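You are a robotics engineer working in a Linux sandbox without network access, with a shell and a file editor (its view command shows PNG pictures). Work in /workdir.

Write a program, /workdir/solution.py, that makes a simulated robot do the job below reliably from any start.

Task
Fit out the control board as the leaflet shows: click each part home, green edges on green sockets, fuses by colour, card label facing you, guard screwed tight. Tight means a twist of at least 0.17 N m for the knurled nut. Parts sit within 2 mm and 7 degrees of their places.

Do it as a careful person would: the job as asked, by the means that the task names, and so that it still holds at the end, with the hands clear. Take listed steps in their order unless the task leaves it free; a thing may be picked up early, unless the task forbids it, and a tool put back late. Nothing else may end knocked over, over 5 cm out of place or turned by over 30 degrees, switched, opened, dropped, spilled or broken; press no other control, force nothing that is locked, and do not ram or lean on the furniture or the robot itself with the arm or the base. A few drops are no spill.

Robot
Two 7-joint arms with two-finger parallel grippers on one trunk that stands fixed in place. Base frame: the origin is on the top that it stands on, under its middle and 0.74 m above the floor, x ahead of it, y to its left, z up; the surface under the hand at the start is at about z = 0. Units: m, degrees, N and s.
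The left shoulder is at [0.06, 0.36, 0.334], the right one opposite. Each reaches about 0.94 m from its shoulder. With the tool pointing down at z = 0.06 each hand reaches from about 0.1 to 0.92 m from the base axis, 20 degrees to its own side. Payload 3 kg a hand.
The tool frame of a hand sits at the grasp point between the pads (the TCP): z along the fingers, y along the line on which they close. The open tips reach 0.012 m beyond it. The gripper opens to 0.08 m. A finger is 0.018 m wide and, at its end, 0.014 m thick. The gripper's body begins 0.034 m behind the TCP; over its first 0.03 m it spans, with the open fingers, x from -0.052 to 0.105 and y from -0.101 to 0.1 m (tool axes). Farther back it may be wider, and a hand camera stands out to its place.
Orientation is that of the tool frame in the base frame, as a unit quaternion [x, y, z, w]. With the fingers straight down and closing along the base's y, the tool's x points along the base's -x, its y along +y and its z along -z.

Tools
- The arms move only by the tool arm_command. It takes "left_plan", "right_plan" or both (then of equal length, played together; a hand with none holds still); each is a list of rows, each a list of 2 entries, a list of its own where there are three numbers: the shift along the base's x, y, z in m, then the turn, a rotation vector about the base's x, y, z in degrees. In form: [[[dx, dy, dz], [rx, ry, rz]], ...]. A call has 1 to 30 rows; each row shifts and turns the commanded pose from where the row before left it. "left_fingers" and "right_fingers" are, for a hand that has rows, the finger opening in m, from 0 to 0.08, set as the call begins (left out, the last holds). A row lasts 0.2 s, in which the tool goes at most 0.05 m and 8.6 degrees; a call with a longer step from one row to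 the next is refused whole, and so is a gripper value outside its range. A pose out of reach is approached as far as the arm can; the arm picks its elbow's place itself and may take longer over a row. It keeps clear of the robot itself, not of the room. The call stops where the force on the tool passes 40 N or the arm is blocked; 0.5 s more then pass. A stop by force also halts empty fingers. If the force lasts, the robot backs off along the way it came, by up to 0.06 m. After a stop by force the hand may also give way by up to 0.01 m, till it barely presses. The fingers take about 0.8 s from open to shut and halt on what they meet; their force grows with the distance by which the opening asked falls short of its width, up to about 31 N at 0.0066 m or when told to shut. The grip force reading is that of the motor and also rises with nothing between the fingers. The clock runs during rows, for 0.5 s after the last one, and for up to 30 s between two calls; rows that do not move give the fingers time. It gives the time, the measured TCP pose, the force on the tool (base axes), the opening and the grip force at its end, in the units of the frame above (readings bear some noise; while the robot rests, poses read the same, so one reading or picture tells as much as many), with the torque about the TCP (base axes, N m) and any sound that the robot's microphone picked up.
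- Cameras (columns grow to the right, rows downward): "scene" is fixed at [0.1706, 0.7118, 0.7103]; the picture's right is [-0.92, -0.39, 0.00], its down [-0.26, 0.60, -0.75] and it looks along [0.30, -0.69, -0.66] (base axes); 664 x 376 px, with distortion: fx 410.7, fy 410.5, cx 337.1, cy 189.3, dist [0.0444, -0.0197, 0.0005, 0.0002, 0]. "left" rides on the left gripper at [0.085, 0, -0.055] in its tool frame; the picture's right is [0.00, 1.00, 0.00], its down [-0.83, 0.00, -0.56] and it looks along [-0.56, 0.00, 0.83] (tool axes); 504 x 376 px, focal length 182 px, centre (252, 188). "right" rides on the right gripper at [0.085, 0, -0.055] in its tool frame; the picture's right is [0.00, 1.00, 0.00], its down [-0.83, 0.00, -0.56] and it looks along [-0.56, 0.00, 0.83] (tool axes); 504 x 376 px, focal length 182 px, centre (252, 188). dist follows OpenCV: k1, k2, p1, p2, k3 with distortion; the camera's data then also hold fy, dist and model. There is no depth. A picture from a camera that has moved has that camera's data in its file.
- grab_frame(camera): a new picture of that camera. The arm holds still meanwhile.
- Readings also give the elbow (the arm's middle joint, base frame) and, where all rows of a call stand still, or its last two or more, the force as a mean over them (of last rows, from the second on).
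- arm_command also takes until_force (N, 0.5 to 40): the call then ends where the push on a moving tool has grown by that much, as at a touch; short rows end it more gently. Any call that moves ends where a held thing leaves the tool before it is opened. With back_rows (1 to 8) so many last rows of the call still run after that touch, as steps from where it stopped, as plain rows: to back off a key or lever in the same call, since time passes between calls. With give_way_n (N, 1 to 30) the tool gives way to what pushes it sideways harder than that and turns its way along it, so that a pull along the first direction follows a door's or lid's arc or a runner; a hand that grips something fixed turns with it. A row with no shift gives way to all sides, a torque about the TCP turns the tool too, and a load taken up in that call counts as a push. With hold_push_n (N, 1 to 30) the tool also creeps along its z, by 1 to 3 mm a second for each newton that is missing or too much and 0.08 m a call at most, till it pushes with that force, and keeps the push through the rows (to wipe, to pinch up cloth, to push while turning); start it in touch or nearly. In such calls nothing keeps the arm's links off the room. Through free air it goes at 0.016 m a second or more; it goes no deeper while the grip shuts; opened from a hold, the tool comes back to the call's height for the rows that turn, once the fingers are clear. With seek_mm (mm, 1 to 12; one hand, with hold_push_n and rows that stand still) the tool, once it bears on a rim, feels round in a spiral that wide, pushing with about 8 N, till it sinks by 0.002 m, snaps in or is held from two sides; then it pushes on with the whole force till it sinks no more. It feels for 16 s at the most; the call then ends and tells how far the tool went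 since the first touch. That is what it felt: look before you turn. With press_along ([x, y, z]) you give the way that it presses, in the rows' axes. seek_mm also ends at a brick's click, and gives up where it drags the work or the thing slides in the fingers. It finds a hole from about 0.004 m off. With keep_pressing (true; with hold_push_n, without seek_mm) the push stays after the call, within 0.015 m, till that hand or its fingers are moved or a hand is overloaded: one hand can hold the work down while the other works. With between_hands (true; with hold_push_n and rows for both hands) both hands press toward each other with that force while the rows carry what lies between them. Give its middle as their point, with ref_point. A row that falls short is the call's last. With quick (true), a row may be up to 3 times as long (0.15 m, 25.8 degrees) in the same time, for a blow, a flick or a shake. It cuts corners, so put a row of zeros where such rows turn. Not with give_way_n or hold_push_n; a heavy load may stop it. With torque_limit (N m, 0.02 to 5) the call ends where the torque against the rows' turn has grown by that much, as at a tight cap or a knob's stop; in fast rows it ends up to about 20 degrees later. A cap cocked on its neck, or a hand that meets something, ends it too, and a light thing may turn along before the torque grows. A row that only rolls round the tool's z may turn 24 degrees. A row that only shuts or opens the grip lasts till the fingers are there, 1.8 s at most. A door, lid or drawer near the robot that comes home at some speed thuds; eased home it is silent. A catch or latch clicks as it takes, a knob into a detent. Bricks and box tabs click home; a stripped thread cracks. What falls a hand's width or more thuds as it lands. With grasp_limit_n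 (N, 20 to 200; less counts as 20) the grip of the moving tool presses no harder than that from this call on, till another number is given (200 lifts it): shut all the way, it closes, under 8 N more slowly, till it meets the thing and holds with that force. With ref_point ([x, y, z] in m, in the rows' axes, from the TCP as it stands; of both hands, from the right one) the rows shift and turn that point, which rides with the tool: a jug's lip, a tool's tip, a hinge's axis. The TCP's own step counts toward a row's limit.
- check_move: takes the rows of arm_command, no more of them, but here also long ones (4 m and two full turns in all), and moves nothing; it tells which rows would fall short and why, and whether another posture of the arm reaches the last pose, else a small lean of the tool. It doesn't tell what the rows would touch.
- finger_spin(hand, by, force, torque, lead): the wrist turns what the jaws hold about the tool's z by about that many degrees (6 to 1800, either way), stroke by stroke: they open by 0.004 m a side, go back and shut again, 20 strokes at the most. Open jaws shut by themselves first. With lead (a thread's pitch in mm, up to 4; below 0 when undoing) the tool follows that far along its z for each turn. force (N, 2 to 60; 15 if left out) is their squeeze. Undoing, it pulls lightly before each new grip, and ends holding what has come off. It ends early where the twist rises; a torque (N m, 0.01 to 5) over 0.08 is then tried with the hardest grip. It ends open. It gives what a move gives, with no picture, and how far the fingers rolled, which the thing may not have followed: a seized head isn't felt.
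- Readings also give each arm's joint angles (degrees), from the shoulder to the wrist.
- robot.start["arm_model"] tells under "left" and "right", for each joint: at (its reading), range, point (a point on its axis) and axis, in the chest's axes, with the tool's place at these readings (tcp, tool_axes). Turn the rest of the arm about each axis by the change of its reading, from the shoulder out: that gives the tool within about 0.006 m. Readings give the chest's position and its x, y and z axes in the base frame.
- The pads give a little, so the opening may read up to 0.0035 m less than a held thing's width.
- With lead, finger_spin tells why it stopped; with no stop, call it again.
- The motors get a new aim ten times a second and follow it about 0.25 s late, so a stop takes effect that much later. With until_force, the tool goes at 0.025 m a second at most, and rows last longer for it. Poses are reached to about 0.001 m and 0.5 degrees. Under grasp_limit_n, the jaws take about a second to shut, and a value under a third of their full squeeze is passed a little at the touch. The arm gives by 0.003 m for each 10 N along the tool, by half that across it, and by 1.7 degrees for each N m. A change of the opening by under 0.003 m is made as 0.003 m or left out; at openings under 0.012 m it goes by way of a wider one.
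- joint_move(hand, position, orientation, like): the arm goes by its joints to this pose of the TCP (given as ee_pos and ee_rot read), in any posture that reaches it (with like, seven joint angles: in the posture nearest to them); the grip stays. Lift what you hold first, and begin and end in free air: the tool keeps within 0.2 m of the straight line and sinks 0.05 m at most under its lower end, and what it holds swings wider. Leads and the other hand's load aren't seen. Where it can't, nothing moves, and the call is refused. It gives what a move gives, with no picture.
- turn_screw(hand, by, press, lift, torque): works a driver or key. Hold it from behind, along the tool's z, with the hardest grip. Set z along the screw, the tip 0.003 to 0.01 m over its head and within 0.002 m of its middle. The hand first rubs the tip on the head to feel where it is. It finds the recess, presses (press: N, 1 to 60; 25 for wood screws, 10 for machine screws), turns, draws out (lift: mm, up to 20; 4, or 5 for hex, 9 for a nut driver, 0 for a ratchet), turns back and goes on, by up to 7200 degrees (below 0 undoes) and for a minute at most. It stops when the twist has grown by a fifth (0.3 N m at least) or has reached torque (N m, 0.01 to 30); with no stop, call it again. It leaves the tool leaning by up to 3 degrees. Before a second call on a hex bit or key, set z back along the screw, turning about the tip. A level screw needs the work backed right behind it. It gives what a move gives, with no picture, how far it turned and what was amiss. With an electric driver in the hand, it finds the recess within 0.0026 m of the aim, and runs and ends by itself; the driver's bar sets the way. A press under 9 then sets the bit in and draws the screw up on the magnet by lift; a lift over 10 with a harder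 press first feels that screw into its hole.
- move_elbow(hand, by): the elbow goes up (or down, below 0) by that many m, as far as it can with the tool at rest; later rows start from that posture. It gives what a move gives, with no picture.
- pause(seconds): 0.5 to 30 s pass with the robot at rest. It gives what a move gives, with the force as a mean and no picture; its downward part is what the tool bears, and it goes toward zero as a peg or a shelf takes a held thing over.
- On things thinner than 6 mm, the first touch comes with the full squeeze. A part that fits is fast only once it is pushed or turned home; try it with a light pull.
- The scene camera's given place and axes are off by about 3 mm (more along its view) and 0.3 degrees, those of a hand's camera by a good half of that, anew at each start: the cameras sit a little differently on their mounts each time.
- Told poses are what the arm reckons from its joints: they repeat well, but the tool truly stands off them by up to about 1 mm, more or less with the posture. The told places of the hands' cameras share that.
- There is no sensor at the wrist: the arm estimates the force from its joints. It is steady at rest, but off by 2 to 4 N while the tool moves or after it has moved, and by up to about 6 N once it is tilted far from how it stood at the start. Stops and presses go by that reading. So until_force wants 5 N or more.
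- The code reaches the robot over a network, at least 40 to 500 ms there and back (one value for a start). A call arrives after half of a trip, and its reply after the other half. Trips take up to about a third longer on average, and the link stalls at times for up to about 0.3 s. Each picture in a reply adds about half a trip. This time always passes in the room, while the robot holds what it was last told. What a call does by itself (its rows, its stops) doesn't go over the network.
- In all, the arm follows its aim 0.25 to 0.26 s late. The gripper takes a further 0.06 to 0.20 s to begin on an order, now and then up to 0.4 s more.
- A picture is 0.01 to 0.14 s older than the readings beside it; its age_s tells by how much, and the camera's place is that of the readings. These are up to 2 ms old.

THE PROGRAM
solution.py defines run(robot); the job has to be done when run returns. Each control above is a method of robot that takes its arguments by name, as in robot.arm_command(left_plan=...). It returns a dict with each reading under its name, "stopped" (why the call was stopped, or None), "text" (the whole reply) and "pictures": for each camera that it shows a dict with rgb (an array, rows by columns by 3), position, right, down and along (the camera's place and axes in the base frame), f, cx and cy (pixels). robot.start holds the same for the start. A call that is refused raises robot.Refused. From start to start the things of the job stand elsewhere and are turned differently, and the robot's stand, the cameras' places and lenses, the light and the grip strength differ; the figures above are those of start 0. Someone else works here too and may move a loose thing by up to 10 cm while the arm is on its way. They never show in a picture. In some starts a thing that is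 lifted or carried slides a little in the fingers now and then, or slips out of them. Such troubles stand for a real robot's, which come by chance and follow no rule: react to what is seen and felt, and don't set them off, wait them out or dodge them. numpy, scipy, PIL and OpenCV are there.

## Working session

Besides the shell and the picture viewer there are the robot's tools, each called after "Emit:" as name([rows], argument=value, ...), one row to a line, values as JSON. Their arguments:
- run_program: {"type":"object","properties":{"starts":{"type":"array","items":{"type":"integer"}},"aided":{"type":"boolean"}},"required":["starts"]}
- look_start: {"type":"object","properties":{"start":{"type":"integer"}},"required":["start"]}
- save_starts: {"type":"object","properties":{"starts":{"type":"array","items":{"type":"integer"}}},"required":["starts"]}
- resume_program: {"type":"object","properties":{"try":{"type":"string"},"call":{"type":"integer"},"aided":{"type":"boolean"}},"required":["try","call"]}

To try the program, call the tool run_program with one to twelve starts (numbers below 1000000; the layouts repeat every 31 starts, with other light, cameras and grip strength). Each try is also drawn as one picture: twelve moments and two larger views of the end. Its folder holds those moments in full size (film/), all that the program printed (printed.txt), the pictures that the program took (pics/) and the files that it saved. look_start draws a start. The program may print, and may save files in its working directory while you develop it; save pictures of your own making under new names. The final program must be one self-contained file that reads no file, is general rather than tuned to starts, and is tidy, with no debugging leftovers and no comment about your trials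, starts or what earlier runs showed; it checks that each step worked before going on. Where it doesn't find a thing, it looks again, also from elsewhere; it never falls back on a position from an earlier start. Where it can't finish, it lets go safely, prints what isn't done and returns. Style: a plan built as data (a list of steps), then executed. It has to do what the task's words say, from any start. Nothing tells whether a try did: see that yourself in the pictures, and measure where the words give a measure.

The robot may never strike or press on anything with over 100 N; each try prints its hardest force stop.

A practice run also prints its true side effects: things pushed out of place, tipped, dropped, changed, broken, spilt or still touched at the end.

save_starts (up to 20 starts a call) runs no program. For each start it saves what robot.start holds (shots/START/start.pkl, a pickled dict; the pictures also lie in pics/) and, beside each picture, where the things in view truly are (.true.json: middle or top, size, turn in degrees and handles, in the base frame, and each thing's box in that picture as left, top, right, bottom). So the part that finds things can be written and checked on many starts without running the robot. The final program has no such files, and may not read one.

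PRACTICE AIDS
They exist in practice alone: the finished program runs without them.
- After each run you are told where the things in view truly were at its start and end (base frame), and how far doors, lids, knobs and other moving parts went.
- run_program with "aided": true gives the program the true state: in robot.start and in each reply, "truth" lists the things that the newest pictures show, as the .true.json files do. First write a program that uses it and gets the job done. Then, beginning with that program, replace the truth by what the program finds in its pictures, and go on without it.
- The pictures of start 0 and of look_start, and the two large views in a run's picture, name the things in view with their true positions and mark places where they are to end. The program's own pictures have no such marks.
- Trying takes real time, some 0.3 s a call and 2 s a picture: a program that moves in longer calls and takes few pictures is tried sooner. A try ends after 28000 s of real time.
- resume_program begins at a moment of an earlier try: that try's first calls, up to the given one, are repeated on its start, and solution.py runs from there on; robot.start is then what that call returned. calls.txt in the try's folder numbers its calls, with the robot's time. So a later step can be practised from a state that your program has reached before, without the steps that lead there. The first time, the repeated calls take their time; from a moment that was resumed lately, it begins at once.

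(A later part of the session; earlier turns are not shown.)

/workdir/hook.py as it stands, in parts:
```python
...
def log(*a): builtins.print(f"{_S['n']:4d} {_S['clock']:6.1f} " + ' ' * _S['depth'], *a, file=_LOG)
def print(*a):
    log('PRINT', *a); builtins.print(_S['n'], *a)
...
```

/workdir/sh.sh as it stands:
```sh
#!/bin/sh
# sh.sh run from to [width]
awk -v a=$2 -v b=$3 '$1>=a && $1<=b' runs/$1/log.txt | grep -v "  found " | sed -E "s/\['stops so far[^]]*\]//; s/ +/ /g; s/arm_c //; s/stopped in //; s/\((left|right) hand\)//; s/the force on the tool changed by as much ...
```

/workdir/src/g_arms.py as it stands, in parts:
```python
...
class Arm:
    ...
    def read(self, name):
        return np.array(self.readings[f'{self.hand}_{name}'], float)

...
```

Emit:
run_program(starts=[31,33,35,36,40,42,45,47,60,61], aided=true)

```text
start 31: the program ran to its end; ended at 1291 s after 699 calls; force stops 0; side effects: none; picture: runs/025_start31/film.png
truly, at the start (base frame, m): driver guard middle [0.534, -0.148, 0.005], turned 5.0 degrees; stepper driver middle [0.401, 0.289, 0.008], turned -91.0 degrees; stepper driver middle [0.383, 0.353, 0.008], turned 113.0 degrees; stepper driver middle [0.43, 0.171, 0.008], turned 175.0 degrees; stepper driver middle [0.236, 0.236, 0.008], turned -89.0 degrees; stepper driver middle [0.323, 0.319, 0.008], turned 119.0 degrees; fuse middle [0.355, -0.09, 0.002], turned -111.0 degrees; fuse middle [0.307, -0.068, 0.002], turned -103.0 degrees; wireless module middle [0.442, 0.042, 0.007], turned 81.0 degrees; memory card middle [0.245, -0.169, 0.021], turned -80.0 degrees; knurled nut middle [0.344, -0.144, 0.007], turned -158.0 degrees; knurled nut middle [0.417, -0.062, 0.007], turned 137.0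 degrees; leaflet middle [0.607, 0.19, 0.133], turned -99.0 degrees; slot rack middle [0.237, -0.12, 0.009], turned -80.0 degrees
truly, at the end (base frame, m): driver guard middle [0.344, 0.09, 0.051], turned 90.0 degrees; stepper driver middle [0.343, 0.062, 0.029], turned -90.0 degrees; stepper driver middle [0.343, 0.118, 0.029], turned -90.0 degrees; stepper driver middle [0.343, 0.09, 0.029], turned -90.0 degrees; stepper driver middle [0.343, 0.146, 0.029], turned -90.0 degrees; fuse middle [0.285, 0.162, 0.026], turned 90.0 degrees; fuse middle [0.285, 0.128, 0.026], turned 90.0 degrees; wireless module middle [0.285, 0.082, 0.024], turned -90.0 degrees; knurled nut middle [0.343, 0.175, 0.063], turned -129.0 degrees; ring gear middle [0.185, -0.8, 0.008], turned -90.0 degrees; cross brace middle [0.35, -0.755, 0.005], turned -82.0 degrees; sun gear middle [0.35, -0.865, 0.034], turned -80.0 degrees; cracked gear middle [0.3, 0.53, 0.012], turned -90.0 degrees; gearbox base middle [0.25, -1.025, 0.034], turned -90.0 degrees
276 blue fuse: the blue fuse slipped out of the left hand

start 33: the program ran to its end; ended at 648 s after 304 calls; force stops 0; side effects: none; picture: runs/025_start33/film.png
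truly, at the start (base frame, m): driver guard middle [0.509, -0.313, 0.005], turned -173.0 degrees; stepper driver middle [0.248, 0.232, 0.008], turned -112.0 degrees; stepper driver middle [0.13, -0.122, 0.008], turned -101.0 degrees; stepper driver middle [0.238, 0.29, 0.008], turned 33.0 degrees; stepper driver middle [0.458, 0.268, 0.008], turned 16.0 degrees; stepper driver middle [0.149, 0.214, 0.008], turned -139.0 degrees; fuse middle [0.368, -0.259, 0.002], turned -117.0 degrees; fuse middle [0.323, -0.207, 0.002], turned 125.0 degrees; wireless module middle [0.427, 0.214, 0.007], turned 22.0 degrees; knurled nut middle [0.226, -0.175, 0.007], turned 178.0 degrees; leaflet middle [0.639, 0.06, 0.133], turned -99.0 degrees; slot rack middle [0.276, -0.271, 0.009], turned -89.0 degrees
truly, at the end (base frame, m): driver guard middle [0.509, -0.313, 0.005], turned -173.0 degrees; stepper driver middle [0.343, -0.038, 0.029], turned -90.0 degrees; stepper driver middle [0.13, -0.122, 0.008], turned -101.0 degrees; stepper driver middle [0.441, -0.019, 0.008], turned 3.0 degrees; stepper driver middle [0.343, -0.066, 0.029], turned -90.0 degrees; stepper driver middle [0.149, 0.214, 0.008], turned -139.0 degrees; fuse middle [0.368, -0.259, 0.002], turned -117.0 degrees; fuse middle [0.323, -0.207, 0.002], turned 125.0 degrees; wireless module middle [0.427, 0.214, 0.007], turned 22.0 degrees; memory card middle [0.276, -0.321, 0.021], turned -89.0 degrees; knurled nut middle [0.226, -0.175, 0.007], turned 178.0 degrees; cross brace middle [0.35, -0.855, 0.005], turned -82.0 degrees; ring gear middle [0.185, -0.9, 0.008], turned -90.0 degrees; sun gear middle [0.35, -0.965, 0.034], turned -80.0 degrees
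132 driver Z: the left hand did not get hold of the stepper driver
164 driver Z: the left hand did not get hold of the stepper driver
196 driver Z: the left hand did not get hold of the stepper driver
228 driver Z: the left hand did not get hold of the stepper driver
260 driver Z: the left hand did not get hold of the stepper driver
292 driver Z: the left hand did not get hold of the stepper driver
304 Not done: driver Z, driver Y, driver X, blue fuse, yellow fuse, wireless module, memory card, guard, right nut, left nut

start 35: the program ran to its end; ended at 1146 s after 586 calls; force stops 0; side effects: none; picture: runs/025_start35/film.png
truly, at the start (base frame, m): driver guard middle [0.334, -0.113, 0.005], turned -102.0 degrees; stepper driver middle [0.091, 0.207, 0.008], turned -164.0 degrees; stepper driver middle [0.205, 0.29, 0.008], turned -175.0 degrees; stepper driver middle [0.36, 0.291, 0.008], turned -37.0 degrees; stepper driver middle [0.173, 0.237, 0.008], turned 149.0 degrees; stepper driver middle [0.096, 0.058, 0.008], turned 65.0 degrees; fuse middle [0.098, -0.074, 0.007], turned 97.0 degrees; fuse middle [0.223, -0.072, 0.002], turned 7.0 degrees; wireless module middle [0.255, 0.368, 0.007], turned 33.0 degrees; memory card middle [0.077, -0.153, 0.021], turned -101.0 degrees; knurled nut middle [0.071, 0.115, 0.007], turned -1.0 degrees; knurled nut middle [0.37, 0.123, 0.007], turned 177.0 degrees; leaflet middle [0.526, 0.19, 0.133], turned -90.0 degrees
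truly, at the end (base frame, m): driver guard middle [0.334, -0.113, 0.005], turned -102.0 degrees; stepper driver middle [0.401, 0.096, 0.01], turned -162.0 degrees; stepper driver middle [0.243, 0.062, 0.029], turned -90.0 degrees; stepper driver middle [0.243, 0.034, 0.029], turned -90.0 degrees; stepper driver middle [0.243, 0.118, 0.029], turned -90.0 degrees; stepper driver middle [0.243, 0.09, 0.029], turned -90.0 degrees; fuse middle [0.098, -0.074, 0.007], turned 97.0 degrees; fuse middle [0.223, -0.072, 0.002], turned 7.0 degrees; wireless module middle [0.255, 0.368, 0.007], turned 33.0 degrees; memory card middle [0.077, -0.153, 0.021], turned -101.0 degrees; knurled nut middle [0.071, 0.115, 0.007], turned -1.0 degrees; knurled nut middle [0.37, 0.123, 0.007], turned 177.0 degrees; cross brace middle [0.25, -0.755, 0.005], turned -82.0 degrees; sun gear middle [0.25, -0.865, 0.034], turned -80.0 degrees; scrap tray middle [0.23, 0.88, 0.014], turned -90.0 degrees; ring gear middle [0.085, -0.8, 0.008], turned -90.0 degrees
324 driver X: the stepper driver slipped out of the right hand
378 driver X: no stepper driver is found within reach
430 driver X: no stepper driver is found within reach
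482 driver X: no stepper driver is found within reach
534 driver X: no stepper driver is found within reach
586 driver X: no stepper driver is found within reach
586 Not done: driver X, blue fuse, yellow fuse, wireless module, memory card, guard, right nut, left nut

start 36: the program ran to its end; ended at 523 s after 325 calls; force stops 0; side effects: cb driver1 is still touched; picture: runs/025_start36/film.png
truly, at the start (base frame, m): driver guard middle [0.335, -0.412, 0.005], turned 172.0 degrees; stepper driver middle [0.2, 0.274, 0.008], turned -22.0 degrees; stepper driver middle [0.052, 0.081, 0.008], turned -120.0 degrees; stepper driver middle [0.206, 0.004, 0.008], turned 125.0 degrees; stepper driver middle [0.2, 0.114, 0.008], turned -108.0 degrees; stepper driver middle [0.166, -0.058, 0.008], turned -134.0 degrees; fuse middle [0.238, -0.179, 0.002], turned 102.0 degrees; fuse middle [0.317, -0.144, 0.003], turned -10.0 degrees; wireless module middle [0.136, 0.244, 0.007], turned 69.0 degrees; memory card middle [0.152, -0.241, 0.021], turned -100.0 degrees; knurled nut middle [0.303, -0.265, 0.007], turned -55.0 degrees; knurled nut middle [0.423, -0.122, 0.007], turned -165.0 degrees; leaflet middle [0.581, -0.027, 0.133], turned -92.0 degrees
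truly, at the end (base frame, m): driver guard middle [0.335, -0.412, 0.005], turned 172.0 degrees; stepper driver middle [0.058, 0.088, 0.255], turned -134.0 degrees; fuse middle [0.238, -0.179, 0.002], turned 102.0 degrees; fuse middle [0.317, -0.144, 0.003], turned -10.0 degrees; wireless module middle [0.136, 0.244, 0.007], turned 69.0 degrees; memory card middle [0.152, -0.241, 0.021], turned -100.0 degrees; knurled nut middle [0.303, -0.265, 0.007], turned -55.0 degrees; knurled nut middle [0.423, -0.122, 0.007], turned -165.0 degrees; cross brace middle [0.35, -0.855, 0.005], turned -82.0 degrees; ring gear middle [0.185, -0.9, 0.008], turned -90.0 degrees; slot rack middle [0.161, -0.191, 0.009], turned -100.0 degrees; sun gear middle [0.35, -0.965, 0.034], turned -80.0 degrees
172 driver Y: the stepper driver slipped out of the right hand
243 driver Y: the left hand does not get to [ 0.2  -0.    0.09]
245 the left hand does not get to [ 0.21 -0.08  0.09]
260 driver Y: the left hand does not get to [0.24 0.71 0.33]
266 the left hand does not get to [0.4  0.17 0.09]
279 driver Y: the left hand does not get to [0.24 0.71 0.33]
285 the left hand does not get to [0.39 0.18 0.09]
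300 driver Y: the left hand does not get to [0.24 0.71 0.33]
305 the left hand does not get to [0.32 0.15 0.09]
318 driver Y: the left hand does not get to [0.24 0.71 0.33]
321 the left hand does not get to [ 0.2  -0.08  0.09]
321 Not done: driver Y, driver X, blue fuse, yellow fuse, wireless module, memory card, guard, right nut, left nut
325 the left hand does not get to [0.2  0.08 0.09]

start 40: the program ran to its end; ended at 299 s after 248 calls; force stops 0; side effects: cb driver3 is still touched; picture: runs/025_start40/film.png
truly, at the start (base frame, m): driver guard middle [0.369, -0.15, 0.005], turned -79.0 degrees; stepper driver middle [0.46, 0.122, 0.008], turned -17.0 degrees; stepper driver middle [0.187, 0.165, 0.008], turned -146.0 degrees; stepper driver middle [0.451, 0.017, 0.008], turned 105.0 degrees; stepper driver middle [0.319, 0.408, 0.008], turned 125.0 degrees; stepper driver middle [0.174, 0.239, 0.008], turned -86.0 degrees; fuse middle [0.17, -0.14, 0.002], turned -17.0 degrees; fuse middle [0.181, 0.064, 0.002], turned -2.0 degrees; wireless module middle [0.489, 0.304, 0.007], turned 180.0 degrees; memory card middle [0.224, -0.187, 0.021], turned -99.0 degrees; knurled nut middle [0.194, -0.002, 0.007], turned 59.0 degrees; knurled nut middle [0.092, -0.002, 0.007], turned -164.0 degrees; leaflet middle [0.626, 0.091, 0.133], turned -87.0 degrees
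truly, at the end (base frame, m): driver guard middle [0.369, -0.15, 0.005], turned -79.0 degrees; stepper driver middle [0.343, 0.034, 0.029], turned -90.0 degrees; stepper driver middle [0.343, 0.062, 0.029], turned -90.0 degrees; stepper driver middle [0.451, 0.017, 0.008], turned 105.0 degrees; stepper driver middle [0.314, 0.41, 0.211], turned 146.0 degrees; stepper driver middle [0.174, 0.239, 0.008], turned -86.0 degrees; fuse middle [0.17, -0.14, 0.002], turned -17.0 degrees; fuse middle [0.181, 0.064, 0.002], turned -2.0 degrees; wireless module middle [0.489, 0.304, 0.007], turned 180.0 degrees; memory card middle [0.224, -0.187, 0.021], turned -99.0 degrees; knurled nut middle [0.194, -0.002, 0.007], turned 59.0 degrees; knurled nut middle [0.092, -0.002, 0.007], turned -164.0 degrees; cracked gear middle [0.3, 0.53, 0.012], turned -90.0 degrees; clamp knob middle [0.32, 0.668, 0.099], turned -90.0 degrees; new gear middle [0.32, 0.668, 0.072], turned -82.0 degrees; gear guard middle [0.32, 0.689, 0.088], turned -90.0 degrees
124 driver Z: the left hand does not get to [0.44 0.26 0.12]
130 the left hand does not get to [ 0.43 -0.06  0.09]
152 driver Z: the left hand does not get to [0.24 0.71 0.33]
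154 the left hand does not get to [ 0.43 -0.07  0.09]
172 driver Z: the left hand does not get to [0.24 0.71 0.33]
178 the left hand does not get to [ 0.43 -0.06  0.09]
194 driver Z: the left hand does not get to [0.24 0.71 0.33]
200 the left hand does not get to [ 0.42 -0.07  0.09]
216 driver Z: the left hand does not get to [0.24 0.71 0.33]
222 the left hand does not get to [0.45 0.08 0.09]
236 driver Z: the left hand does not get to [0.24 0.71 0.33]
242 the left hand does not get to [0.45 0.08 0.09]
242 Not done: driver Z, driver Y, driver X, blue fuse, yellow fuse, wireless module, memory card, guard, right nut, left nut
248 the left hand does not get to [0.45 0.09 0.09]

start 42: the program ran to its end; ended at 593 s after 265 calls; force stops 0; side effects: none; picture: runs/025_start42/film.png
truly, at the start (base frame, m): driver guard middle [0.365, -0.231, 0.005], turned 89.0 degrees; stepper driver middle [0.309, 0.345, 0.008], turned -85.0 degrees; stepper driver middle [0.394, 0.033, 0.008], turned 122.0 degrees; stepper driver middle [0.399, 0.188, 0.008], turned 86.0 degrees; stepper driver middle [0.291, 0.218, 0.008], turned 103.0 degrees; stepper driver middle [0.079, 0.038, 0.008], turned -26.0 degrees; fuse middle [0.356, -0.095, 0.002], turned -45.0 degrees; fuse middle [0.227, -0.156, 0.002], turned -76.0 degrees; wireless module middle [0.243, 0.358, 0.007], turned 63.0 degrees; memory card middle [0.162, -0.222, 0.021], turned -75.0 degrees; knurled nut middle [0.141, 0.129, 0.007], turned 100.0 degrees; knurled nut middle [0.369, -0.044, 0.007], turned 151.0 degrees; leaflet middle [0.573, 0.027, 0.133], turned -83.0 degrees
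truly, at the end (base frame, m): driver guard middle [0.365, -0.231, 0.005], turned 89.0 degrees; stepper driver middle [0.38, 0.02, 0.008], turned 35.0 degrees; stepper driver middle [0.293, -0.016, 0.029], turned -90.0 degrees; stepper driver middle [0.399, 0.188, 0.008], turned 86.0 degrees; stepper driver middle [0.291, 0.218, 0.008], turned 103.0 degrees; stepper driver middle [0.079, 0.038, 0.008], turned -26.0 degrees; fuse middle [0.356, -0.095, 0.002], turned -45.0 degrees; fuse middle [0.227, -0.156, 0.002], turned -76.0 degrees; wireless module middle [0.243, 0.358, 0.007], turned 63.0 degrees; memory card middle [0.162, -0.222, 0.021], turned -75.0 degrees; knurled nut middle [0.141, 0.129, 0.007], turned 100.0 degrees; knurled nut middle [0.369, -0.044, 0.007], turned 151.0 degrees; clamp knob middle [0.27, 0.618, 0.099], turned -90.0 degrees; gear guard middle [0.27, 0.639, 0.088], turned -90.0 degrees; new gear middle [0.27, 0.618, 0.072], turned -82.0 degrees; cross brace middle [0.3, -0.805, 0.005], turned -82.0 degrees
93 driver E0: the left hand did not get hold of the stepper driver
125 driver E0: the left hand did not get hold of the stepper driver
157 driver E0: the left hand did not get hold of the stepper driver
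189 driver E0: the left hand did not get hold of the stepper driver
221 driver E0: the left hand did not get hold of the stepper driver
253 driver E0: the left hand did not get hold of the stepper driver
265 Not done: driver E0, driver Z, driver Y, driver X, blue fuse, yellow fuse, wireless module, memory card, guard, right nut, left nut

start 45: the program ran to its end; ended at 1581 s after 831 calls; force stops 2, the hardest at 40 N; side effects: none; picture: runs/025_start45/film.png
truly, at the start (base frame, m): driver guard middle [0.457, -0.175, 0.005], turned -22.0 degrees; stepper driver middle [0.227, 0.359, 0.008], turned 42.0 degrees; stepper driver middle [0.274, 0.32, 0.008], turned -88.0 degrees; stepper driver middle [0.151, 0.173, 0.008], turned -102.0 degrees; stepper driver middle [0.393, 0.305, 0.008], turned -20.0 degrees; fuse middle [0.264, -0.11, 0.002], turned -85.0 degrees; fuse middle [0.329, -0.055, 0.002], turned 3.0 degrees; wireless module middle [0.428, 0.437, 0.007], turned 4.0 degrees; knurled nut middle [0.21, 0.111, 0.007], turned 91.0 degrees; knurled nut middle [0.118, 0.031, 0.007], turned -127.0 degrees; leaflet middle [0.546, 0.155, 0.133], turned -90.0 degrees
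truly, at the end (base frame, m): driver guard middle [0.457, -0.175, 0.005], turned -22.0 degrees; stepper driver middle [0.343, 0.112, 0.029], turned -90.0 degrees; stepper driver middle [0.343, 0.168, 0.029], turned -90.0 degrees; stepper driver middle [0.343, 0.084, 0.029], turned -90.0 degrees; stepper driver middle [0.141, 0.439, 0.008], turned 102.0 degrees; stepper driver middle [0.343, 0.14, 0.029], turned -90.0 degrees; fuse middle [0.264, -0.11, 0.002], turned -85.0 degrees; fuse middle [0.329, -0.055, 0.002], turned 3.0 degrees; wireless module middle [0.428, 0.437, 0.007], turned 4.0 degrees; knurled nut middle [0.21, 0.111, 0.007], turned 91.0 degrees; knurled nut middle [0.118, 0.031, 0.007], turned -127.0 degrees; clamp knob middle [0.32, 0.718, 0.099], turned -90.0 degrees; gear guard middle [0.32, 0.739, 0.088], turned -90.0 degrees; new gear middle [0.32, 0.718, 0.072], turned -82.0 degrees; ring gear middle [0.185, -0.75, 0.008], turned -90.0 degrees; cross brace middle [0.35, -0.705, 0.005], turned -82.0 degrees
92 driver E0: the stepper driver slipped out of the right hand
237 driver E0: the stepper driver does not click home
280 driver Z: the stepper driver slipped out of the left hand
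433 driver Z: the stepper driver does not click home
568 driver X: no stepper driver is found within reach
623 driver X: no stepper driver is found within reach
675 driver X: no stepper driver is found within reach
727 driver X: no stepper driver is found within reach
779 driver X: no stepper driver is found within reach
831 driver X: no stepper driver is found within reach
831 Not done: driver X, blue fuse, yellow fuse, wireless module, memory card, guard, right nut, left nut

start 47: the program ran to its end; ended at 832 s after 471 calls; force stops 0; side effects: cb driver0 on the floor; picture: runs/025_start47/film.png
truly, at the start (base frame, m): driver guard middle [0.372, -0.196, 0.005], turned -77.0 degrees; stepper driver middle [0.051, 0.212, 0.008], turned -156.0 degrees; stepper driver middle [0.388, 0.029, 0.008], turned -96.0 degrees; stepper driver middle [0.171, -0.085, 0.008], turned -119.0 degrees; stepper driver middle [0.353, 0.075, 0.008], turned -11.0 degrees; stepper driver middle [0.235, 0.195, 0.008], turned 64.0 degrees; fuse middle [0.278, -0.21, 0.002], turned -134.0 degrees; fuse middle [0.275, -0.12, 0.002], turned -33.0 degrees; wireless module middle [0.404, 0.286, 0.007], turned 116.0 degrees; memory card middle [0.155, -0.266, 0.021], turned -116.0 degrees; knurled nut middle [0.414, 0.1, 0.007], turned -136.0 degrees; knurled nut middle [0.068, -0.041, 0.007], turned -91.0 degrees; leaflet middle [0.561, -0.052, 0.133], turned -88.0 degrees
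truly, at the end (base frame, m): driver guard middle [0.372, -0.196, 0.005], turned -77.0 degrees; stepper driver middle [0.293, 0.068, 0.029], turned -90.0 degrees; stepper driver middle [0.293, 0.012, 0.029], turned -90.0 degrees; stepper driver middle [0.293, -0.016, 0.029], turned -90.0 degrees; stepper driver middle [0.293, 0.04, 0.029], turned -90.0 degrees; fuse middle [0.278, -0.21, 0.002], turned -134.0 degrees; fuse middle [0.275, -0.12, 0.002], turned -33.0 degrees; wireless module middle [0.404, 0.286, 0.007], turned 116.0 degrees; memory card middle [0.155, -0.266, 0.021], turned -116.0 degrees; knurled nut middle [0.414, 0.1, 0.007], turned -136.0 degrees; knurled nut middle [0.068, -0.041, 0.007], turned -91.0 degrees; clamp knob middle [0.27, 0.618, 0.099], turned -90.0 degrees; gear guard middle [0.27, 0.639, 0.088], turned -90.0 degrees; new gear middle [0.27, 0.618, 0.072], turned -82.0 degrees; cross brace middle [0.3, -0.805, 0.005], turned -82.0 degrees; scrap tray middle [0.28, 0.83, 0.014], turned -90.0 degrees
4 driver E1: the left arm was stopped on its way
6 the left arm was stopped on its way
10 driver E1: the left arm was stopped on its way
12 the left arm was stopped on its way
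232 driver X: the left hand does not get to [0.31 0.26 0.07]
235 the stepper driver slipped out of the left hand
263 driver X: no stepper driver is found within reach
315 driver X: no stepper driver is found within reach
367 driver X: no stepper driver is found within reach
419 driver X: no stepper driver is found within reach
471 driver X: no stepper driver is found within reach
471 Not done: driver X, blue fuse, yellow fuse, wireless module, memory card, guard, right nut, left nut

start 60: the program ran to its end; ended at 1634 s after 867 calls; force stops 0; side effects: none; picture: runs/025_start60/film.png
truly, at the start (base frame, m): driver guard middle [0.385, -0.244, 0.005], turned -124.0 degrees; stepper driver middle [0.19, 0.096, 0.008], turned -137.0 degrees; stepper driver middle [0.199, -0.124, 0.008], turned -49.0 degrees; stepper driver middle [0.224, 0.225, 0.008], turned 72.0 degrees; stepper driver middle [0.118, 0.183, 0.008], turned 9.0 degrees; stepper driver middle [0.385, 0.269, 0.008], turned 28.0 degrees; fuse middle [0.15, -0.209, 0.002], turned -59.0 degrees; fuse middle [0.144, -0.147, 0.002], turned 138.0 degrees; wireless module middle [0.319, 0.196, 0.007], turned 4.0 degrees; memory card middle [0.263, -0.263, 0.021], turned -94.0 degrees; knurled nut middle [0.218, -0.053, 0.007], turned -7.0 degrees; knurled nut middle [0.284, -0.389, 0.007], turned 130.0 degrees; leaflet middle [0.637, 0.026, 0.133], turned -83.0 degrees; slot rack middle [0.266, -0.213, 0.009], turned -94.0 degrees
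truly, at the end (base frame, m): driver guard middle [0.385, -0.244, 0.005], turned -124.0 degrees; stepper driver middle [0.343, -0.038, 0.029], turned -90.0 degrees; stepper driver middle [0.343, -0.066, 0.029], turned -90.0 degrees; stepper driver middle [0.343, 0.018, 0.029], turned -90.0 degrees; stepper driver middle [0.343, 0.046, 0.029], turned -90.0 degrees; stepper driver middle [0.343, -0.01, 0.029], turned -89.0 degrees; fuse middle [0.399, -0.07, 0.002], turned 132.0 degrees; fuse middle [0.144, -0.147, 0.002], turned 138.0 degrees; wireless module middle [0.319, 0.196, 0.007], turned 4.0 degrees; memory card middle [0.263, -0.263, 0.021], turned -94.0 degrees; knurled nut middle [0.218, -0.053, 0.007], turned -7.0 degrees; clamp knob middle [0.32, 0.568, 0.099], turned -90.0 degrees; gear guard middle [0.32, 0.589, 0.088], turned -90.0 degrees; new gear middle [0.32, 0.568, 0.072], turned -82.0 degrees; scrap tray middle [0.33, 0.78, 0.014], turned -90.0 degrees; cross brace middle [0.35, -0.855, 0.005], turned -82.0 degrees
39 driver E1: the right hand did not get hold of the stepper driver
104 driver E1: the stepper driver slipped out of the left hand
228 driver E0: the right hand met something on its way to the stepper driver
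425 driver Y: the stepper driver slipped out of the right hand
654 blue fuse: the blue fuse slipped out of the left hand
709 blue fuse: no blue fuse is found within reach
749 blue fuse: no blue fuse is found within reach
787 blue fuse: no blue fuse is found within reach
827 blue fuse: no blue fuse is found within reach
867 blue fuse: no blue fuse is found within reach
867 Not done: blue fuse, yellow fuse, wireless module, memory card, guard, right nut, left nut

start 61: the program ran to its end; ended at 1712 s after 798 calls; force stops 0; side effects: none; picture: runs/025_start61/film.png
truly, at the start (base frame, m): driver guard middle [0.329, -0.224, 0.005], turned -105.0 degrees; stepper driver middle [0.434, 0.219, 0.008], turned -58.0 degrees; stepper driver middle [0.283, 0.367, 0.008], turned -64.0 degrees; stepper driver middle [0.148, 0.141, 0.008], turned 175.0 degrees; stepper driver middle [0.379, 0.301, 0.008], turned 174.0 degrees; stepper driver middle [0.224, 0.239, 0.008], turned -112.0 degrees; fuse middle [0.104, -0.112, 0.005], turned -148.0 degrees; fuse middle [0.215, 0.042, 0.002], turned -18.0 degrees; wireless module middle [0.108, 0.237, 0.007], turned 116.0 degrees; memory card middle [0.152, -0.151, 0.021], turned -60.0 degrees; knurled nut middle [0.258, -0.077, 0.007], turned 67.0 degrees; knurled nut middle [0.235, -0.281, 0.007], turned 150.0 degrees; leaflet middle [0.609, -0.042, 0.133], turned -86.0 degrees
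truly, at the end (base frame, m): driver guard middle [0.329, -0.224, 0.005], turned -105.0 degrees; stepper driver middle [0.343, 0.118, 0.029], turned -90.0 degrees; stepper driver middle [0.343, 0.146, 0.029], turned -90.0 degrees; stepper driver middle [0.343, 0.09, 0.029], turned -90.0 degrees; fuse middle [0.104, -0.112, 0.005], turned -148.0 degrees; fuse middle [0.215, 0.042, 0.002], turned -18.0 degrees; wireless module middle [0.108, 0.237, 0.007], turned 116.0 degrees; knurled nut middle [0.258, -0.077, 0.007], turned 67.0 degrees; knurled nut middle [0.235, -0.281, 0.007], turned 150.0 degrees; ring gear middle [0.185, -0.8, 0.008], turned -90.0 degrees; cross brace middle [0.35, -0.755, 0.005], turned -82.0 degrees; sun gear middle [0.35, -0.865, 0.034], turned -80.0 degrees; cracked gear middle [0.3, 0.53, 0.012], turned -90.0 degrees; scrap tray middle [0.33, 0.88, 0.014], turned -90.0 degrees; gearbox base middle [0.25, -1.025, 0.034], turned -90.0 degrees
160 driver Z: the stepper driver is no longer where it was
268 driver Y: the right hand did not get hold of the stepper driver
398 driver X: no stepper driver is found within reach
516 blue fuse: no blue fuse is found within reach
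570 blue fuse: no blue fuse is found within reach
625 blue fuse: no blue fuse is found within reach
682 blue fuse: no blue fuse is found within reach
739 blue fuse: no blue fuse is found within reach
796 blue fuse: no blue fuse is found within reach
798 Not done: blue fuse, yellow fuse, wireless module, memory card, guard, right nut, left nut
```

```bash
cd /workdir; cat > cond.py <<'EOF'
import sys,re,glob
for f in sorted(glob.glob(f'runs/{sys.argv[1]}/log.txt')):
  L=open(f).read().split('\n'); out=''; st=''
  for i,l in enumerate(L):
    m=re.match(r'\s*(\d+)\s+([\d.]+)\s+(.*)',l)
    if not m: continue
    t=m[3]; pos=re.search(r'-> (\[.*?\])',t)
    if t.startswith('aim ') and '=' not in t: out+=f'\n{f.split("start")[1][:-8]}/{m[1]} {t[4]} {t.split()[-1][:4]}'; st='aim'
    elif t.startswith('load') and st=='aim': out+=' '+re.sub(r'\s+',' ',t)[5:]
    elif t.startswith('aim ='): out+=' A'+re.search(r'\[.*?\]',t)[0]; st=''
    elif t.startswith('gauge ='): out+=' G'+re.search(r'\[.*?\]',t)[0]
    elif t.startswith('lower ='): out+=' %.1f'%(float(t.split()[2])*1e3)
    elif ' mm=' in t: out+=' SEEK'+pos[1]+(' snap' if 'heard' in t else '')
    elif t.startswith('press ='):
        ps=[x for x in L[i-4:i] if '->' in x]; p=max(ps,key=lambda p:float(re.search(r'F \[.*?, .*?, (.*?)\]',p)[1])) if ps else [x for x in L[:i] if '->' in x][-1]
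        out+=' P'+t[8]+re.search(r'-> (\[.*?\])',p)[1]+re.search(r'F (\[.*?\])',p)[1].replace(',','')
  print(out,end='')
print()
EOF
python cond.py '025_start[346][015]' | cut -c1-170
```

```text
31/53 l E1 [-1.1 -0.0 -0.2] sw0.1 s0.62 A[343.7 36.4 43.9] 4.8 G[343.7 35.2 42.7] 1.1 PT[343.1 35.0 42.6][-4.6 4.5 18.4]
31/95 r E0 [0.2 0.0 -0.1] sw0.6 s0.72 A[342.1 62.3 42.8] 6.1 G[342.1 62.2 42.9] 0.9 PT[342.6 62.1 42.8][-3.5 -5.1 18.9]
31/133 l Z [1.2 -0.1 -0.1] sw0.6 s0.21 A[343.4 90.3 43.8] 6.5 G[343.4 90.8 44.3] 1.3 PT[343.0 90.2 44.2][-5.1 1.0 23.3]
31/177 r Y [0.0 0.0 0.3] sw1.2 s0.69 A[342.2 117.9 43.4] 5.4 G[342.2 118.5 42.8] 1.2 PT[342.5 118.4 42.9][-2.3 -4.7 19.6]
31/248 r X [-0.0 0.0 0.2] sw0.4 s0.75 A[342.2 146.1 43.0] 5.7 G[342.2 146.4 42.7] 1.0 PT[342.7 146.7 42.6][-3.0 -3.9 17.0]
31/356 r fuse [0.2 -0.1 0.5] sw0.2 s0.54 A[284.3 162.5 41.2] 5.9 G[284.3 163.0 40.7] 4.1 PT[284.7 163.5 43.4][-0.9 0.8 11.2]
31/414 r fuse [1.1 -0.1 -1.6] sw0.9 s0.71 A[284.1 129.3 39.5] 5.7 G[284.1 130.1 38.8] 4.8 SEEK[284.2 130.0 42.9] PT[284.3 129.7 41.9][2.1 -4.1 22.9]
31/455 r modu [0.4 0.1 0.3] sw0.9 s0.64 A[284.5 82.5 34.3] 6.6 G[284.5 81.8 34.9] 4.7 SEEK[284.6 81.7 35.8] snap PT[284.7 82.0 39.6][-2.9 -2.4 7.0]
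31/479 l card [-0.8 -0.0 -1.0] sw-0.2 s0.73 A[285.9 30.0 45.1] 12.5 G[285.9 28.8 43.9] 5.9 PT[285.3 27.2 47.6][-3.2 -3.2 4.9]
31/507 r guar [0.7 0.1 -1.0] sw0.2 s0.51 A[342.4 90.8 58.7] -0.0
31/527 l nut [-0.4 -0.0 -0.3] sw0.9 s0.70 A[341.8 6.0 70.6] 5.6 G[342.4 6.0 70.2] 5.7
31/621 l nut [-0.2 -0.0 -0.4] sw1.0 s0.69 A[342.1 174.6 70.5] 5.6 G[342.3 175.0 70.1] 8.4
35/53 r E1 [1.7 0.0 -0.4] sw1.5 s0.70 A[242.6 35.5 43.4] 6.1 G[242.6 35.3 43.5] 1.2 PT[242.9 35.1 43.5][0.4 -2.4 8.9]
35/109 r E0 [1.2 0.0 0.3] sw0.7 s0.74 A[242.5 64.0 44.2] 6.5 G[242.5 63.5 44.7] 1.2 PT[242.8 62.8 44.6][-2.3 -8.0 20.4]
35/167 r Z [-0.2 0.1 -0.4] sw2.0 s0.79 A[242.1 90.1 42.8] 6.2 G[242.1 89.8 43.0] 1.1 PT[242.7 89.8 42.5][-1.8 -7.2 22.5]
35/232 r Y [0.2 0.0 0.4] sw0.4 s0.77 A[242.8 119.0 44.2] 5.8 G[242.8 119.2 44.0] 1.2 PT[242.9 118.8 44.0][0.2 -6.6 22.5]
35/322 r X
40/57 r E1 [0.6 -0.0 -0.3] sw-0.1 s0.72 A[341.9 35.7 42.9] 6.7 G[341.9 35.0 43.6] 1.3 PT[342.6 35.1 43.7][1.0 -3.4 13.4]
40/94 l E0 [-0.7 -0.0 0.9] sw-0.6 s0.46 A[343.4 63.2 44.9] 4.6 G[343.4 61.8 43.5] 1.3 PT[343.0 61.7 43.6][-5.1 1.4 18.6]
45/64 l E1 [-0.2 -0.2 0.7] sw0.3 s0.53 A[343.5 85.3 44.4] 4.5 G[343.5 83.8 42.9] 1.9 PT[342.7 83.5 44.3][-5.0 3.7 15.6]
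45/183 r E0 [0.7 -0.0 0.3] sw0.2 s0.57 A[343.1 113.0 42.9] 9.6 G[343.1 109.3 46.5] 0.0 PF[343.3 109.9 46.5][-2.4 -6.9 34.1]
45/201 r E0 [0.7 -0.0 0.3] sw0.2 s0.57 A[343.0 113.2 43.0] 9.3 G[343.0 109.7 46.3] -2.3 PF[343.4 109.3 43.9][-4.7 -7.1 33.6]
45/219 r E0 [0.7 -0.0 0.3] sw0.2 s0.57 A[342.8 112.9 42.9] 9.4 G[342.8 109.3 46.3] 0.0 PF[343.2 110.2 46.2][-1.6 -4.6 32.5]
45/252 r E0 [-0.9 -0.0 0.7] sw-0.3 s0.65 A[343.2 111.5 43.3] 6.5 G[343.2 110.9 43.8] 1.1 PT[343.6 111.2 44.2][-0.9 -4.5 20.3]
45/376 r Z [0.0 0.0 0.0] sw0.0 s1.00 A[343.2 140.2 42.5] 8.2 G[343.2 138.0 44.7] -2.2 PF[344.0 138.9 41.3][-2.9 -3.3 32.1]
45/395 r Z [0.0 0.0 0.0] sw0.0 s1.00 A[343.0 140.5 42.4] 7.6 G[343.0 138.8 44.0] -2.3 PF[343.3 139.2 40.9][-1.6 -2.3 32.5]
45/415 r Z [0.0 0.0 0.0] sw0.0 s1.00 A[343.2 140.5 42.6] 6.4 G[343.2 140.1 43.0] 0.2 PF[343.1 140.1 42.9][-4.1 -7.9 32.4]
45/448 r Z [0.3 -0.0 0.7] sw0.6 s0.58 A[343.0 140.5 43.4] 5.9 G[343.0 140.5 43.3] 0.8 PT[343.6 140.8 43.2][-3.9 -2.0 18.6]
45/506 r Y [-0.5 0.0 0.6] sw-0.2 s0.57 A[343.2 168.0 43.4] 5.8 G[343.2 168.2 43.2] 1.4 PT[343.7 168.1 43.3][-3.8 -4.5 21.4]
60/181 l E1 [-0.1 0.0 0.5] sw0.2 s0.22 A[343.5 -64.9 44.5] 6.3 G[343.5 -64.6 44.8] -2.7 PF[344.2 -65.3 40.6][-2.9 2.9 33.3]
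60/200 l E1 [0.5 -0.0 0.3] sw0.2 s0.27 A[343.7 -65.4 44.3] 4.7 G[343.7 -66.8 43.0] 6.0 SEEK[342.4 -69.3 44.1] PT[343.1 -69.6 42.9][-0.9 4.8 22.3]
60/306 l E0 [0.3 -0.1 0.1] sw-0.3 s0.61 A[343.9 -37.6 44.1] 4.5 G[343.9 -39.1 42.6] 1.2 PT[343.2 -39.3 42.6][-6.2 6.8 24.3]
60/348 r Z [-0.4 0.0 -0.2] sw1.4 s0.79 A[342.4 -10.1 43.0] 5.9 G[342.4 -10.1 42.9] 0.8 PT[342.7 -10.1 42.9][-2.9 -2.9 15.3]
60/423 r Y [0.0 0.0 0.2] sw-0.3 s0.80
60/520 r Y [-0.6 0.0 0.9] sw-0.4 s0.79 A[342.3 18.4 44.2] 5.8 G[342.3 18.7 44.0] 1.0 PT[343.0 18.2 43.9][-5.9 -6.5 21.8]
60/582 r X [-0.2 0.0 1.2] sw1.5 s0.31 A[342.5 45.9 44.5] 8.9 G[342.5 42.8 47.4] 5.8 SEEK[343.3 41.5 44.5] PF[343.9 42.0 44.4][-7.0 -4.7 32.5]
60/602 r X [0.2 0.0 0.7] sw1.4 s0.27 A[342.3 46.3 44.2] 8.6 G[342.3 43.5 46.8] 6.2 SEEK[343.3 44.5 48.1] PT[342.9 44.7 47.0][-2.7 -1.7 11.7]
61/53 l E1 [0.1 -0.0 0.4] sw0.4 s0.51 A[342.9 34.6 44.4] 4.5 G[342.9 33.1 42.9] 1.2 PT[343.0 33.0 43.0][-5.4 6.3 19.4]
61/100 l E0 [0.6 -0.0 0.7] sw-0.1 s0.44 A[342.7 61.9 44.8] 4.6 G[342.7 60.4 43.4] 1.2 PT[342.7 60.7 43.2][-4.7 5.1 22.4]
61/243 r Z [1.0 0.0 0.3] sw0.9 s0.67 A[342.3 92.0 43.8] 6.5 G[342.3 91.5 44.3] 1.2 PT[342.8 92.1 44.3][-0.6 0.0 22.0]
61/362 r Y [0.0 0.0 0.0] sw0.0 s1.00 A[342.2 118.9 44.1] 8.8 G[342.2 116.0 46.9] -0.0 PF[342.1 117.4 44.0][-2.0 0.7 32.6]
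61/382 r Y [0.4 0.0 0.7] sw-0.2 s0.73 A[342.2 119.7 44.6] 5.4 G[342.2 120.3 44.0] 1.3 PT[342.6 120.7 44.1][1.7 -3.8 18.3]
61/496 r X [0.7 0.1 0.4] sw0.2 s0.76 A[342.4 148.1 44.4] 5.7 G[342.4 148.4 44.1] 1.0 PT[342.6 148.8 44.0][-2.1 -3.6 22.4]
```

```bash
cd /workdir && cat > slips.py <<'EOF'
import sys,re,glob
for f in sorted(glob.glob(f'runs/{sys.argv[1]}/log.txt')):
  L=open(f).read().split('\n')
  for i,l in enumerate(L):
    if 'PRINT' in l and re.search(sys.argv[2],l):
        print('==',f.split('/')[1],re.sub(r'\s+',' ',l))
        ctx=[x for x in L[max(0,i-14):i] if 'TRUTH' not in x and 'load' not in x]
        for x in ctx[-int(sys.argv[3]):]:
            x=re.sub(r'\s+',' ',x); x=re.sub(r" q [-\d ]+|arm_c |stopped in |\((left|right) hand\)|stepper | T \S+|\['stops so far.*",' ',x); print('  ',re.sub(r'^ ?(\d+) \S+',r'\1',x)[:int(sys.argv[4]) if len(sys.argv)>4 else 200])
EOF
python slips.py '025_*' slipped 4
```

```text
== 025_start31  276 528.4 PRINT blue fuse: the blue fuse slipped out of the left hand
   273 . l  15 force=6 -> [364.1 -93.0 13.4]y159 l3,8 F [-0.8, -1.0, 1.3]  op 0.0291 0.1  row 15  : the force on the tool changed by as much as was asked 
   274 . l  1 -> [363.9 -93.4 14.5]y159 l3,8 F [-0.5, -1.6, 0.6]  op 0.0291 0.0 
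   275 . l  1 fingers=0.0 -> [363.9 -93.3 14.4]y159 l3,8 F [-0.4, -1.6, 0.6]  op 0.0169 30.6 
   276 . l  8 -> [364.1 -93.9 22.2]y159 l3,8 F [-0.3, -1.6, -0.9]  op 0.0 23.4  row 3  : the held thing left the tool 
== 025_start35  324 668.7 PRINT driver X: the stepper driver slipped out of the right hand
   322 click_home right driver X
   322 aim right driver X
   322 travel right [243.5 146.4 70.1]y90 l0,-0
   324 . r  28 -> [372.7 10.4 130.4]y21 l18,0 F [-0.1, -1.7, 0.9]  op 0.0 21.5  row 17  : the held thing left the tool ['heard: thud']
== 025_start36  172 349.2 PRINT driver Y: the stepper driver slipped out of the right hand
   170 take = True cpu 1.7
   170 put_down right [195.7 29.3 10.5]y-112 l70,-28
   170 travel right [208.5 61.3 88.5]y-112 l-19,7
   172 . r  15 -> [247.5 274.9 88.7]y-166 l-3,14 F [3.0, 0.9, 0.5]  op 0.0 28.0  row 7  : the held thing left the tool 
== 025_start45  92 192.4 PRINT driver E0: the stepper driver slipped out of the right hand
   90 take = True cpu 1.2
   90 pass_on right Way(215 right  driver[274.0 319.7 8.6]h-88 up[ 0.97 0. -0.26] s0.74 w20.4 meet [440.0 -258.7 111.3]y-90 l135,0 aside None)
   90 travel right [440.0 -261.4 118.8]y90 l45,-0
   92 . r  30 -> [406.7 -78.2 220.5]y167 l33,0 F [-0.9, 0.4, -1.5]  op 0.0 30.1  row 19  : the held thing left the tool ['head pan, tilt: [33.4, 68.8]', 'heard: thud']
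== 025_start45  280 550.4 PRINT driver Z: the stepper driver slipped out of the left hand
   277 . l  15 force=6 -> [396.1 304.7 14.0]y-21 l5,14 F [-1.2, -0.4, 1.1]  op 0.0319 0.0  row 15  : the force on the tool changed by as much as was asked ['head pan, tilt: [33.4, 68.8]']
   278 . l  1 -> [396.1 304.7 14.0]y-21 l5,14 F [-1.5, -0.4, 1.5]  op 0.0319 0.1 ['head pan, tilt: [33.4, 68.8]']
   279 . l  1 fingers=0.0 -> [396.1 304.6 15.2]y-21 l5,14 F [-0.2, -0.3, 3.7]  op 0.0198 38.3 ['head pan, tilt: [33.4, 68.8]']
   280 . l  8 -> [410.5 298.4 89.7]y-21 l5,14 F [0.0, -0.8, 0.2]  op 0.0 29.6  row 8  : the held thing left the tool ['head pan, tilt: [33.4, 68.8]']
== 025_start47  235 450.2 PRINT the stepper driver slipped out of the left hand
   232 put_down left [295.4 230.6 10.5]y113 l-69,-30
   232 travel left [345.6 240.0 71.1]y23 l-19,44
   234 . l  17 -> [345.0 240.9 70.3]y23 l-19,44 F [3.2, 1.7, 1.2]  op 0.0242 39.3 ['head pan, tilt: [-2.8, 59.8]', 'hardest press of base, trunk or arm so far: 45 N']
   235 . l  5 -> [325.0 231.1 47.8]y23 l-19,44 F [5.0, 2.7, -0.1]  op 0.0 30.9  row 3  : the held thing left the tool ['head pan, tilt: [-2.8, 59.8]', 'heard: thud', 'hardest press of base, trunk or arm 
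== 025_start60  104 215.7 PRINT driver E1: the stepper driver slipped out of the left hand
   102 take = True cpu 0.9
   102 pass_on left Way(83 left  driver[199.7 -123.8 7.9]h-48 up[ 0.97 0. -0.26] s0.83 w20.4 meet [440.0 258.7 111.3]y90 l-135,0 aside None)
   102 travel left [440.0 261.4 118.8]y-90 l-45,0
   104 . l  14 -> [439.3 261.8 125.4]y-90 l-45,-0 F [0.3, -0.7, -0.6]  op 0.0 25.8  row 14  : the held thing left the tool ['heard: thud']
== 025_start60  425 822.6 PRINT driver Y: the stepper driver slipped out of the right hand
   423 click_home right driver Y
   423 aim right driver Y
   423 travel right [343.3 18.6 69.4]y90 l0,-0
   425 . r  29 -> [450.5 242.4 130.6]y-69 l40,0 F [0.4, -1.6, -0.1]  op 0.0 28.3  row 4  : the held thing left the tool ['heard: thud']
== 025_start60  654 1269.0 PRINT blue fuse: the blue fuse slipped out of the left hand
   652 take = True cpu 0.7
   652 pass_on left Way(119 left blue fuse[440.0 -100.0 2.2]h-118 up[0. 1. 0.05] s1.00 w17.5 meet [439.9 -221.6 113.1]y-179 l-132,-1 aside None)
   652 travel left [439.9 -214.8 123.0]y-90 l-48,0
   654 . l  19 -> [404.0 -91.9 104.5]y-156 l-19,4 F [0.5, 0.7, -0.1]  op 0.0 28.6  row 9  : the held thing left the tool 
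```

```bash
cd /workdir && sed -i 's/s\/stepper \/\/g/s\/stepper \/\/g; s\/.head pan[^]]*\\].,? ?\/\/; s\/ T [-0-9.]+\/\//' sh.sh && ./sh.sh 025_start33 123 132 200; echo; ./sh.sh 025_start42 84 93 200
```

```text
123 . pic right
123 inspect_load .
123 load [0.5 0.1 -0.5] sw0.6 s0.68
123 TRUTH driver [0.44, -0.251, 0.119] -90.0 45 err [-0.5 0.3 0.3]
123 travel left [439.5 -208.4 161.3]y-90 l-45,-0 0.0245 .
125 . l 30 fingers=0.0245 -> [531.3 -19.3 236.2]y-68 l-39,-0 F [-0.7, 0.5, -1.3] op 0.0241 0.1 q 139 -44 -104 129 -21 21 -26 
126 . l 7 fingers=0.0245 -> [439.8 -208.5 162.1]y-90 l-46,-0 F [-0.5, -0.1, -1.9] op 0.0241 0.0 q 164 -82 -105 111 -93 28 6 
126 look_at_offer left right
127 . pic left
127 look_at_offer = driver[440.9 -249.7 119.2]h-91 up[0.71 0. 0.7 ] s0.47
127 TRUTH driver [0.44, -0.251, 0.119] -90.0 45 err [0.9 1.3 0.2]
128 . l 3 -> [440.5 -223.8 141.8]y-90 l-46,0 F [-0.2, -0.5, -0.7] op 0.0241 0.0 q 164 -99 -98 108 -103 39 3 
129 . l 10 force=6 -> [440.4 -223.8 141.8]y-90 l-46,0 F [-0.2, -0.5, -0.7] op 0.0241 0.0 q 164 -99 -98 108 -103 39 4 
130 . l 1 fingers=0.0 -> [440.3 -223.8 141.8]y-90 l-45,-0 F [-1.1, -0.3, -0.8] op 0.0 27.0 q 164 -98 -98 108 -104 39 4 
131 . l 1 fingers=0.0245 -> [440.3 -223.8 141.8]y-90 l-45,-0 F [-1.1, -0.3, -0.8] op 0.0239 0.1 q 164 -98 -98 108 -104 39 4 
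132 . l 3 -> [440.8 -197.0 171.4]y-91 l-45,0 F [-0.4, 0.0, -1.2] op 0.0239 0.2 q 160 -86 -102 113 -94 32 4 
132 PRINT driver Z: the left hand did not get hold of the driver
132 recover
132 travel left [240.0 710.0 330.0]y60 l0,-0

84 . pic right
84 inspect_load .
84 load [-0.8 -0.1 0.4] sw0.6 s0.61
84 TRUTH driver [0.44, -0.248, 0.119] -89.0 46 err [0.2 -1.3 0.5]
84 travel left [439.6 -206.7 161.1]y-90 l-46,-1 0.0245 .
86 . l 30 fingers=0.0245 -> [531.9 -18.2 320.5]y-67 l-39,-1 F [-1.5, 0.6, 0.7] op 0.0241 0.1 q 131 -29 -93 127 6 28 -41 
87 . l 11 fingers=0.0245 -> [439.7 -207.5 160.1]y-90 l-46,-0 F [-2.3, 0.7, 2.0] op 0.0241 0.0 q 164 -82 -106 111 -94 26 8 
87 look_at_offer left right
88 . pic left
88 look_at_offer = driver[442.0 -248.0 119.5]h-90 up[0.72 0. 0.7 ] s0.48
88 TRUTH driver [0.44, -0.248, 0.12] -89.0 45 err [2.0 -0.0 -0.5]
89 . l 3 -> [442.1 -224.0 142.1]y-90 l-46,-1 F [-1.6, 0.3, 1.8] op 0.0241 0.1 q 164 -98 -99 108 -104 38 4 
90 . l 10 force=6 -> [441.6 -224.7 139.5]y-89 l-46,-1 F [-2.1, 0.5, 1.9] op 0.0241 0.0 q 164 -98 -99 107 -104 38 5 
91 . l 1 fingers=0.0 -> [441.6 -224.7 139.4]y-89 l-46,-1 F [-2.1, 0.5, 1.9] op 0.0 28.2 q 164 -98 -99 107 -104 38 5 
92 . l 1 fingers=0.0245 -> [441.6 -224.7 139.4]y-89 l-46,-1 F [-2.1, 0.5, 1.9] op 0.024 0.0 q 164 -98 -99 107 -104 38 5 
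93 . l 3 -> [440.9 -194.2 171.7]y-90 l-46,-1 F [-1.8, -1.7, 0.2] op 0.024 0.1 q 160 -85 -102 113 -96 31 7 
93 PRINT driver E0: the left hand did not get hold of the driver
93 recover
93 travel left [240.0 710.0 330.0]y60 l0,-0
```

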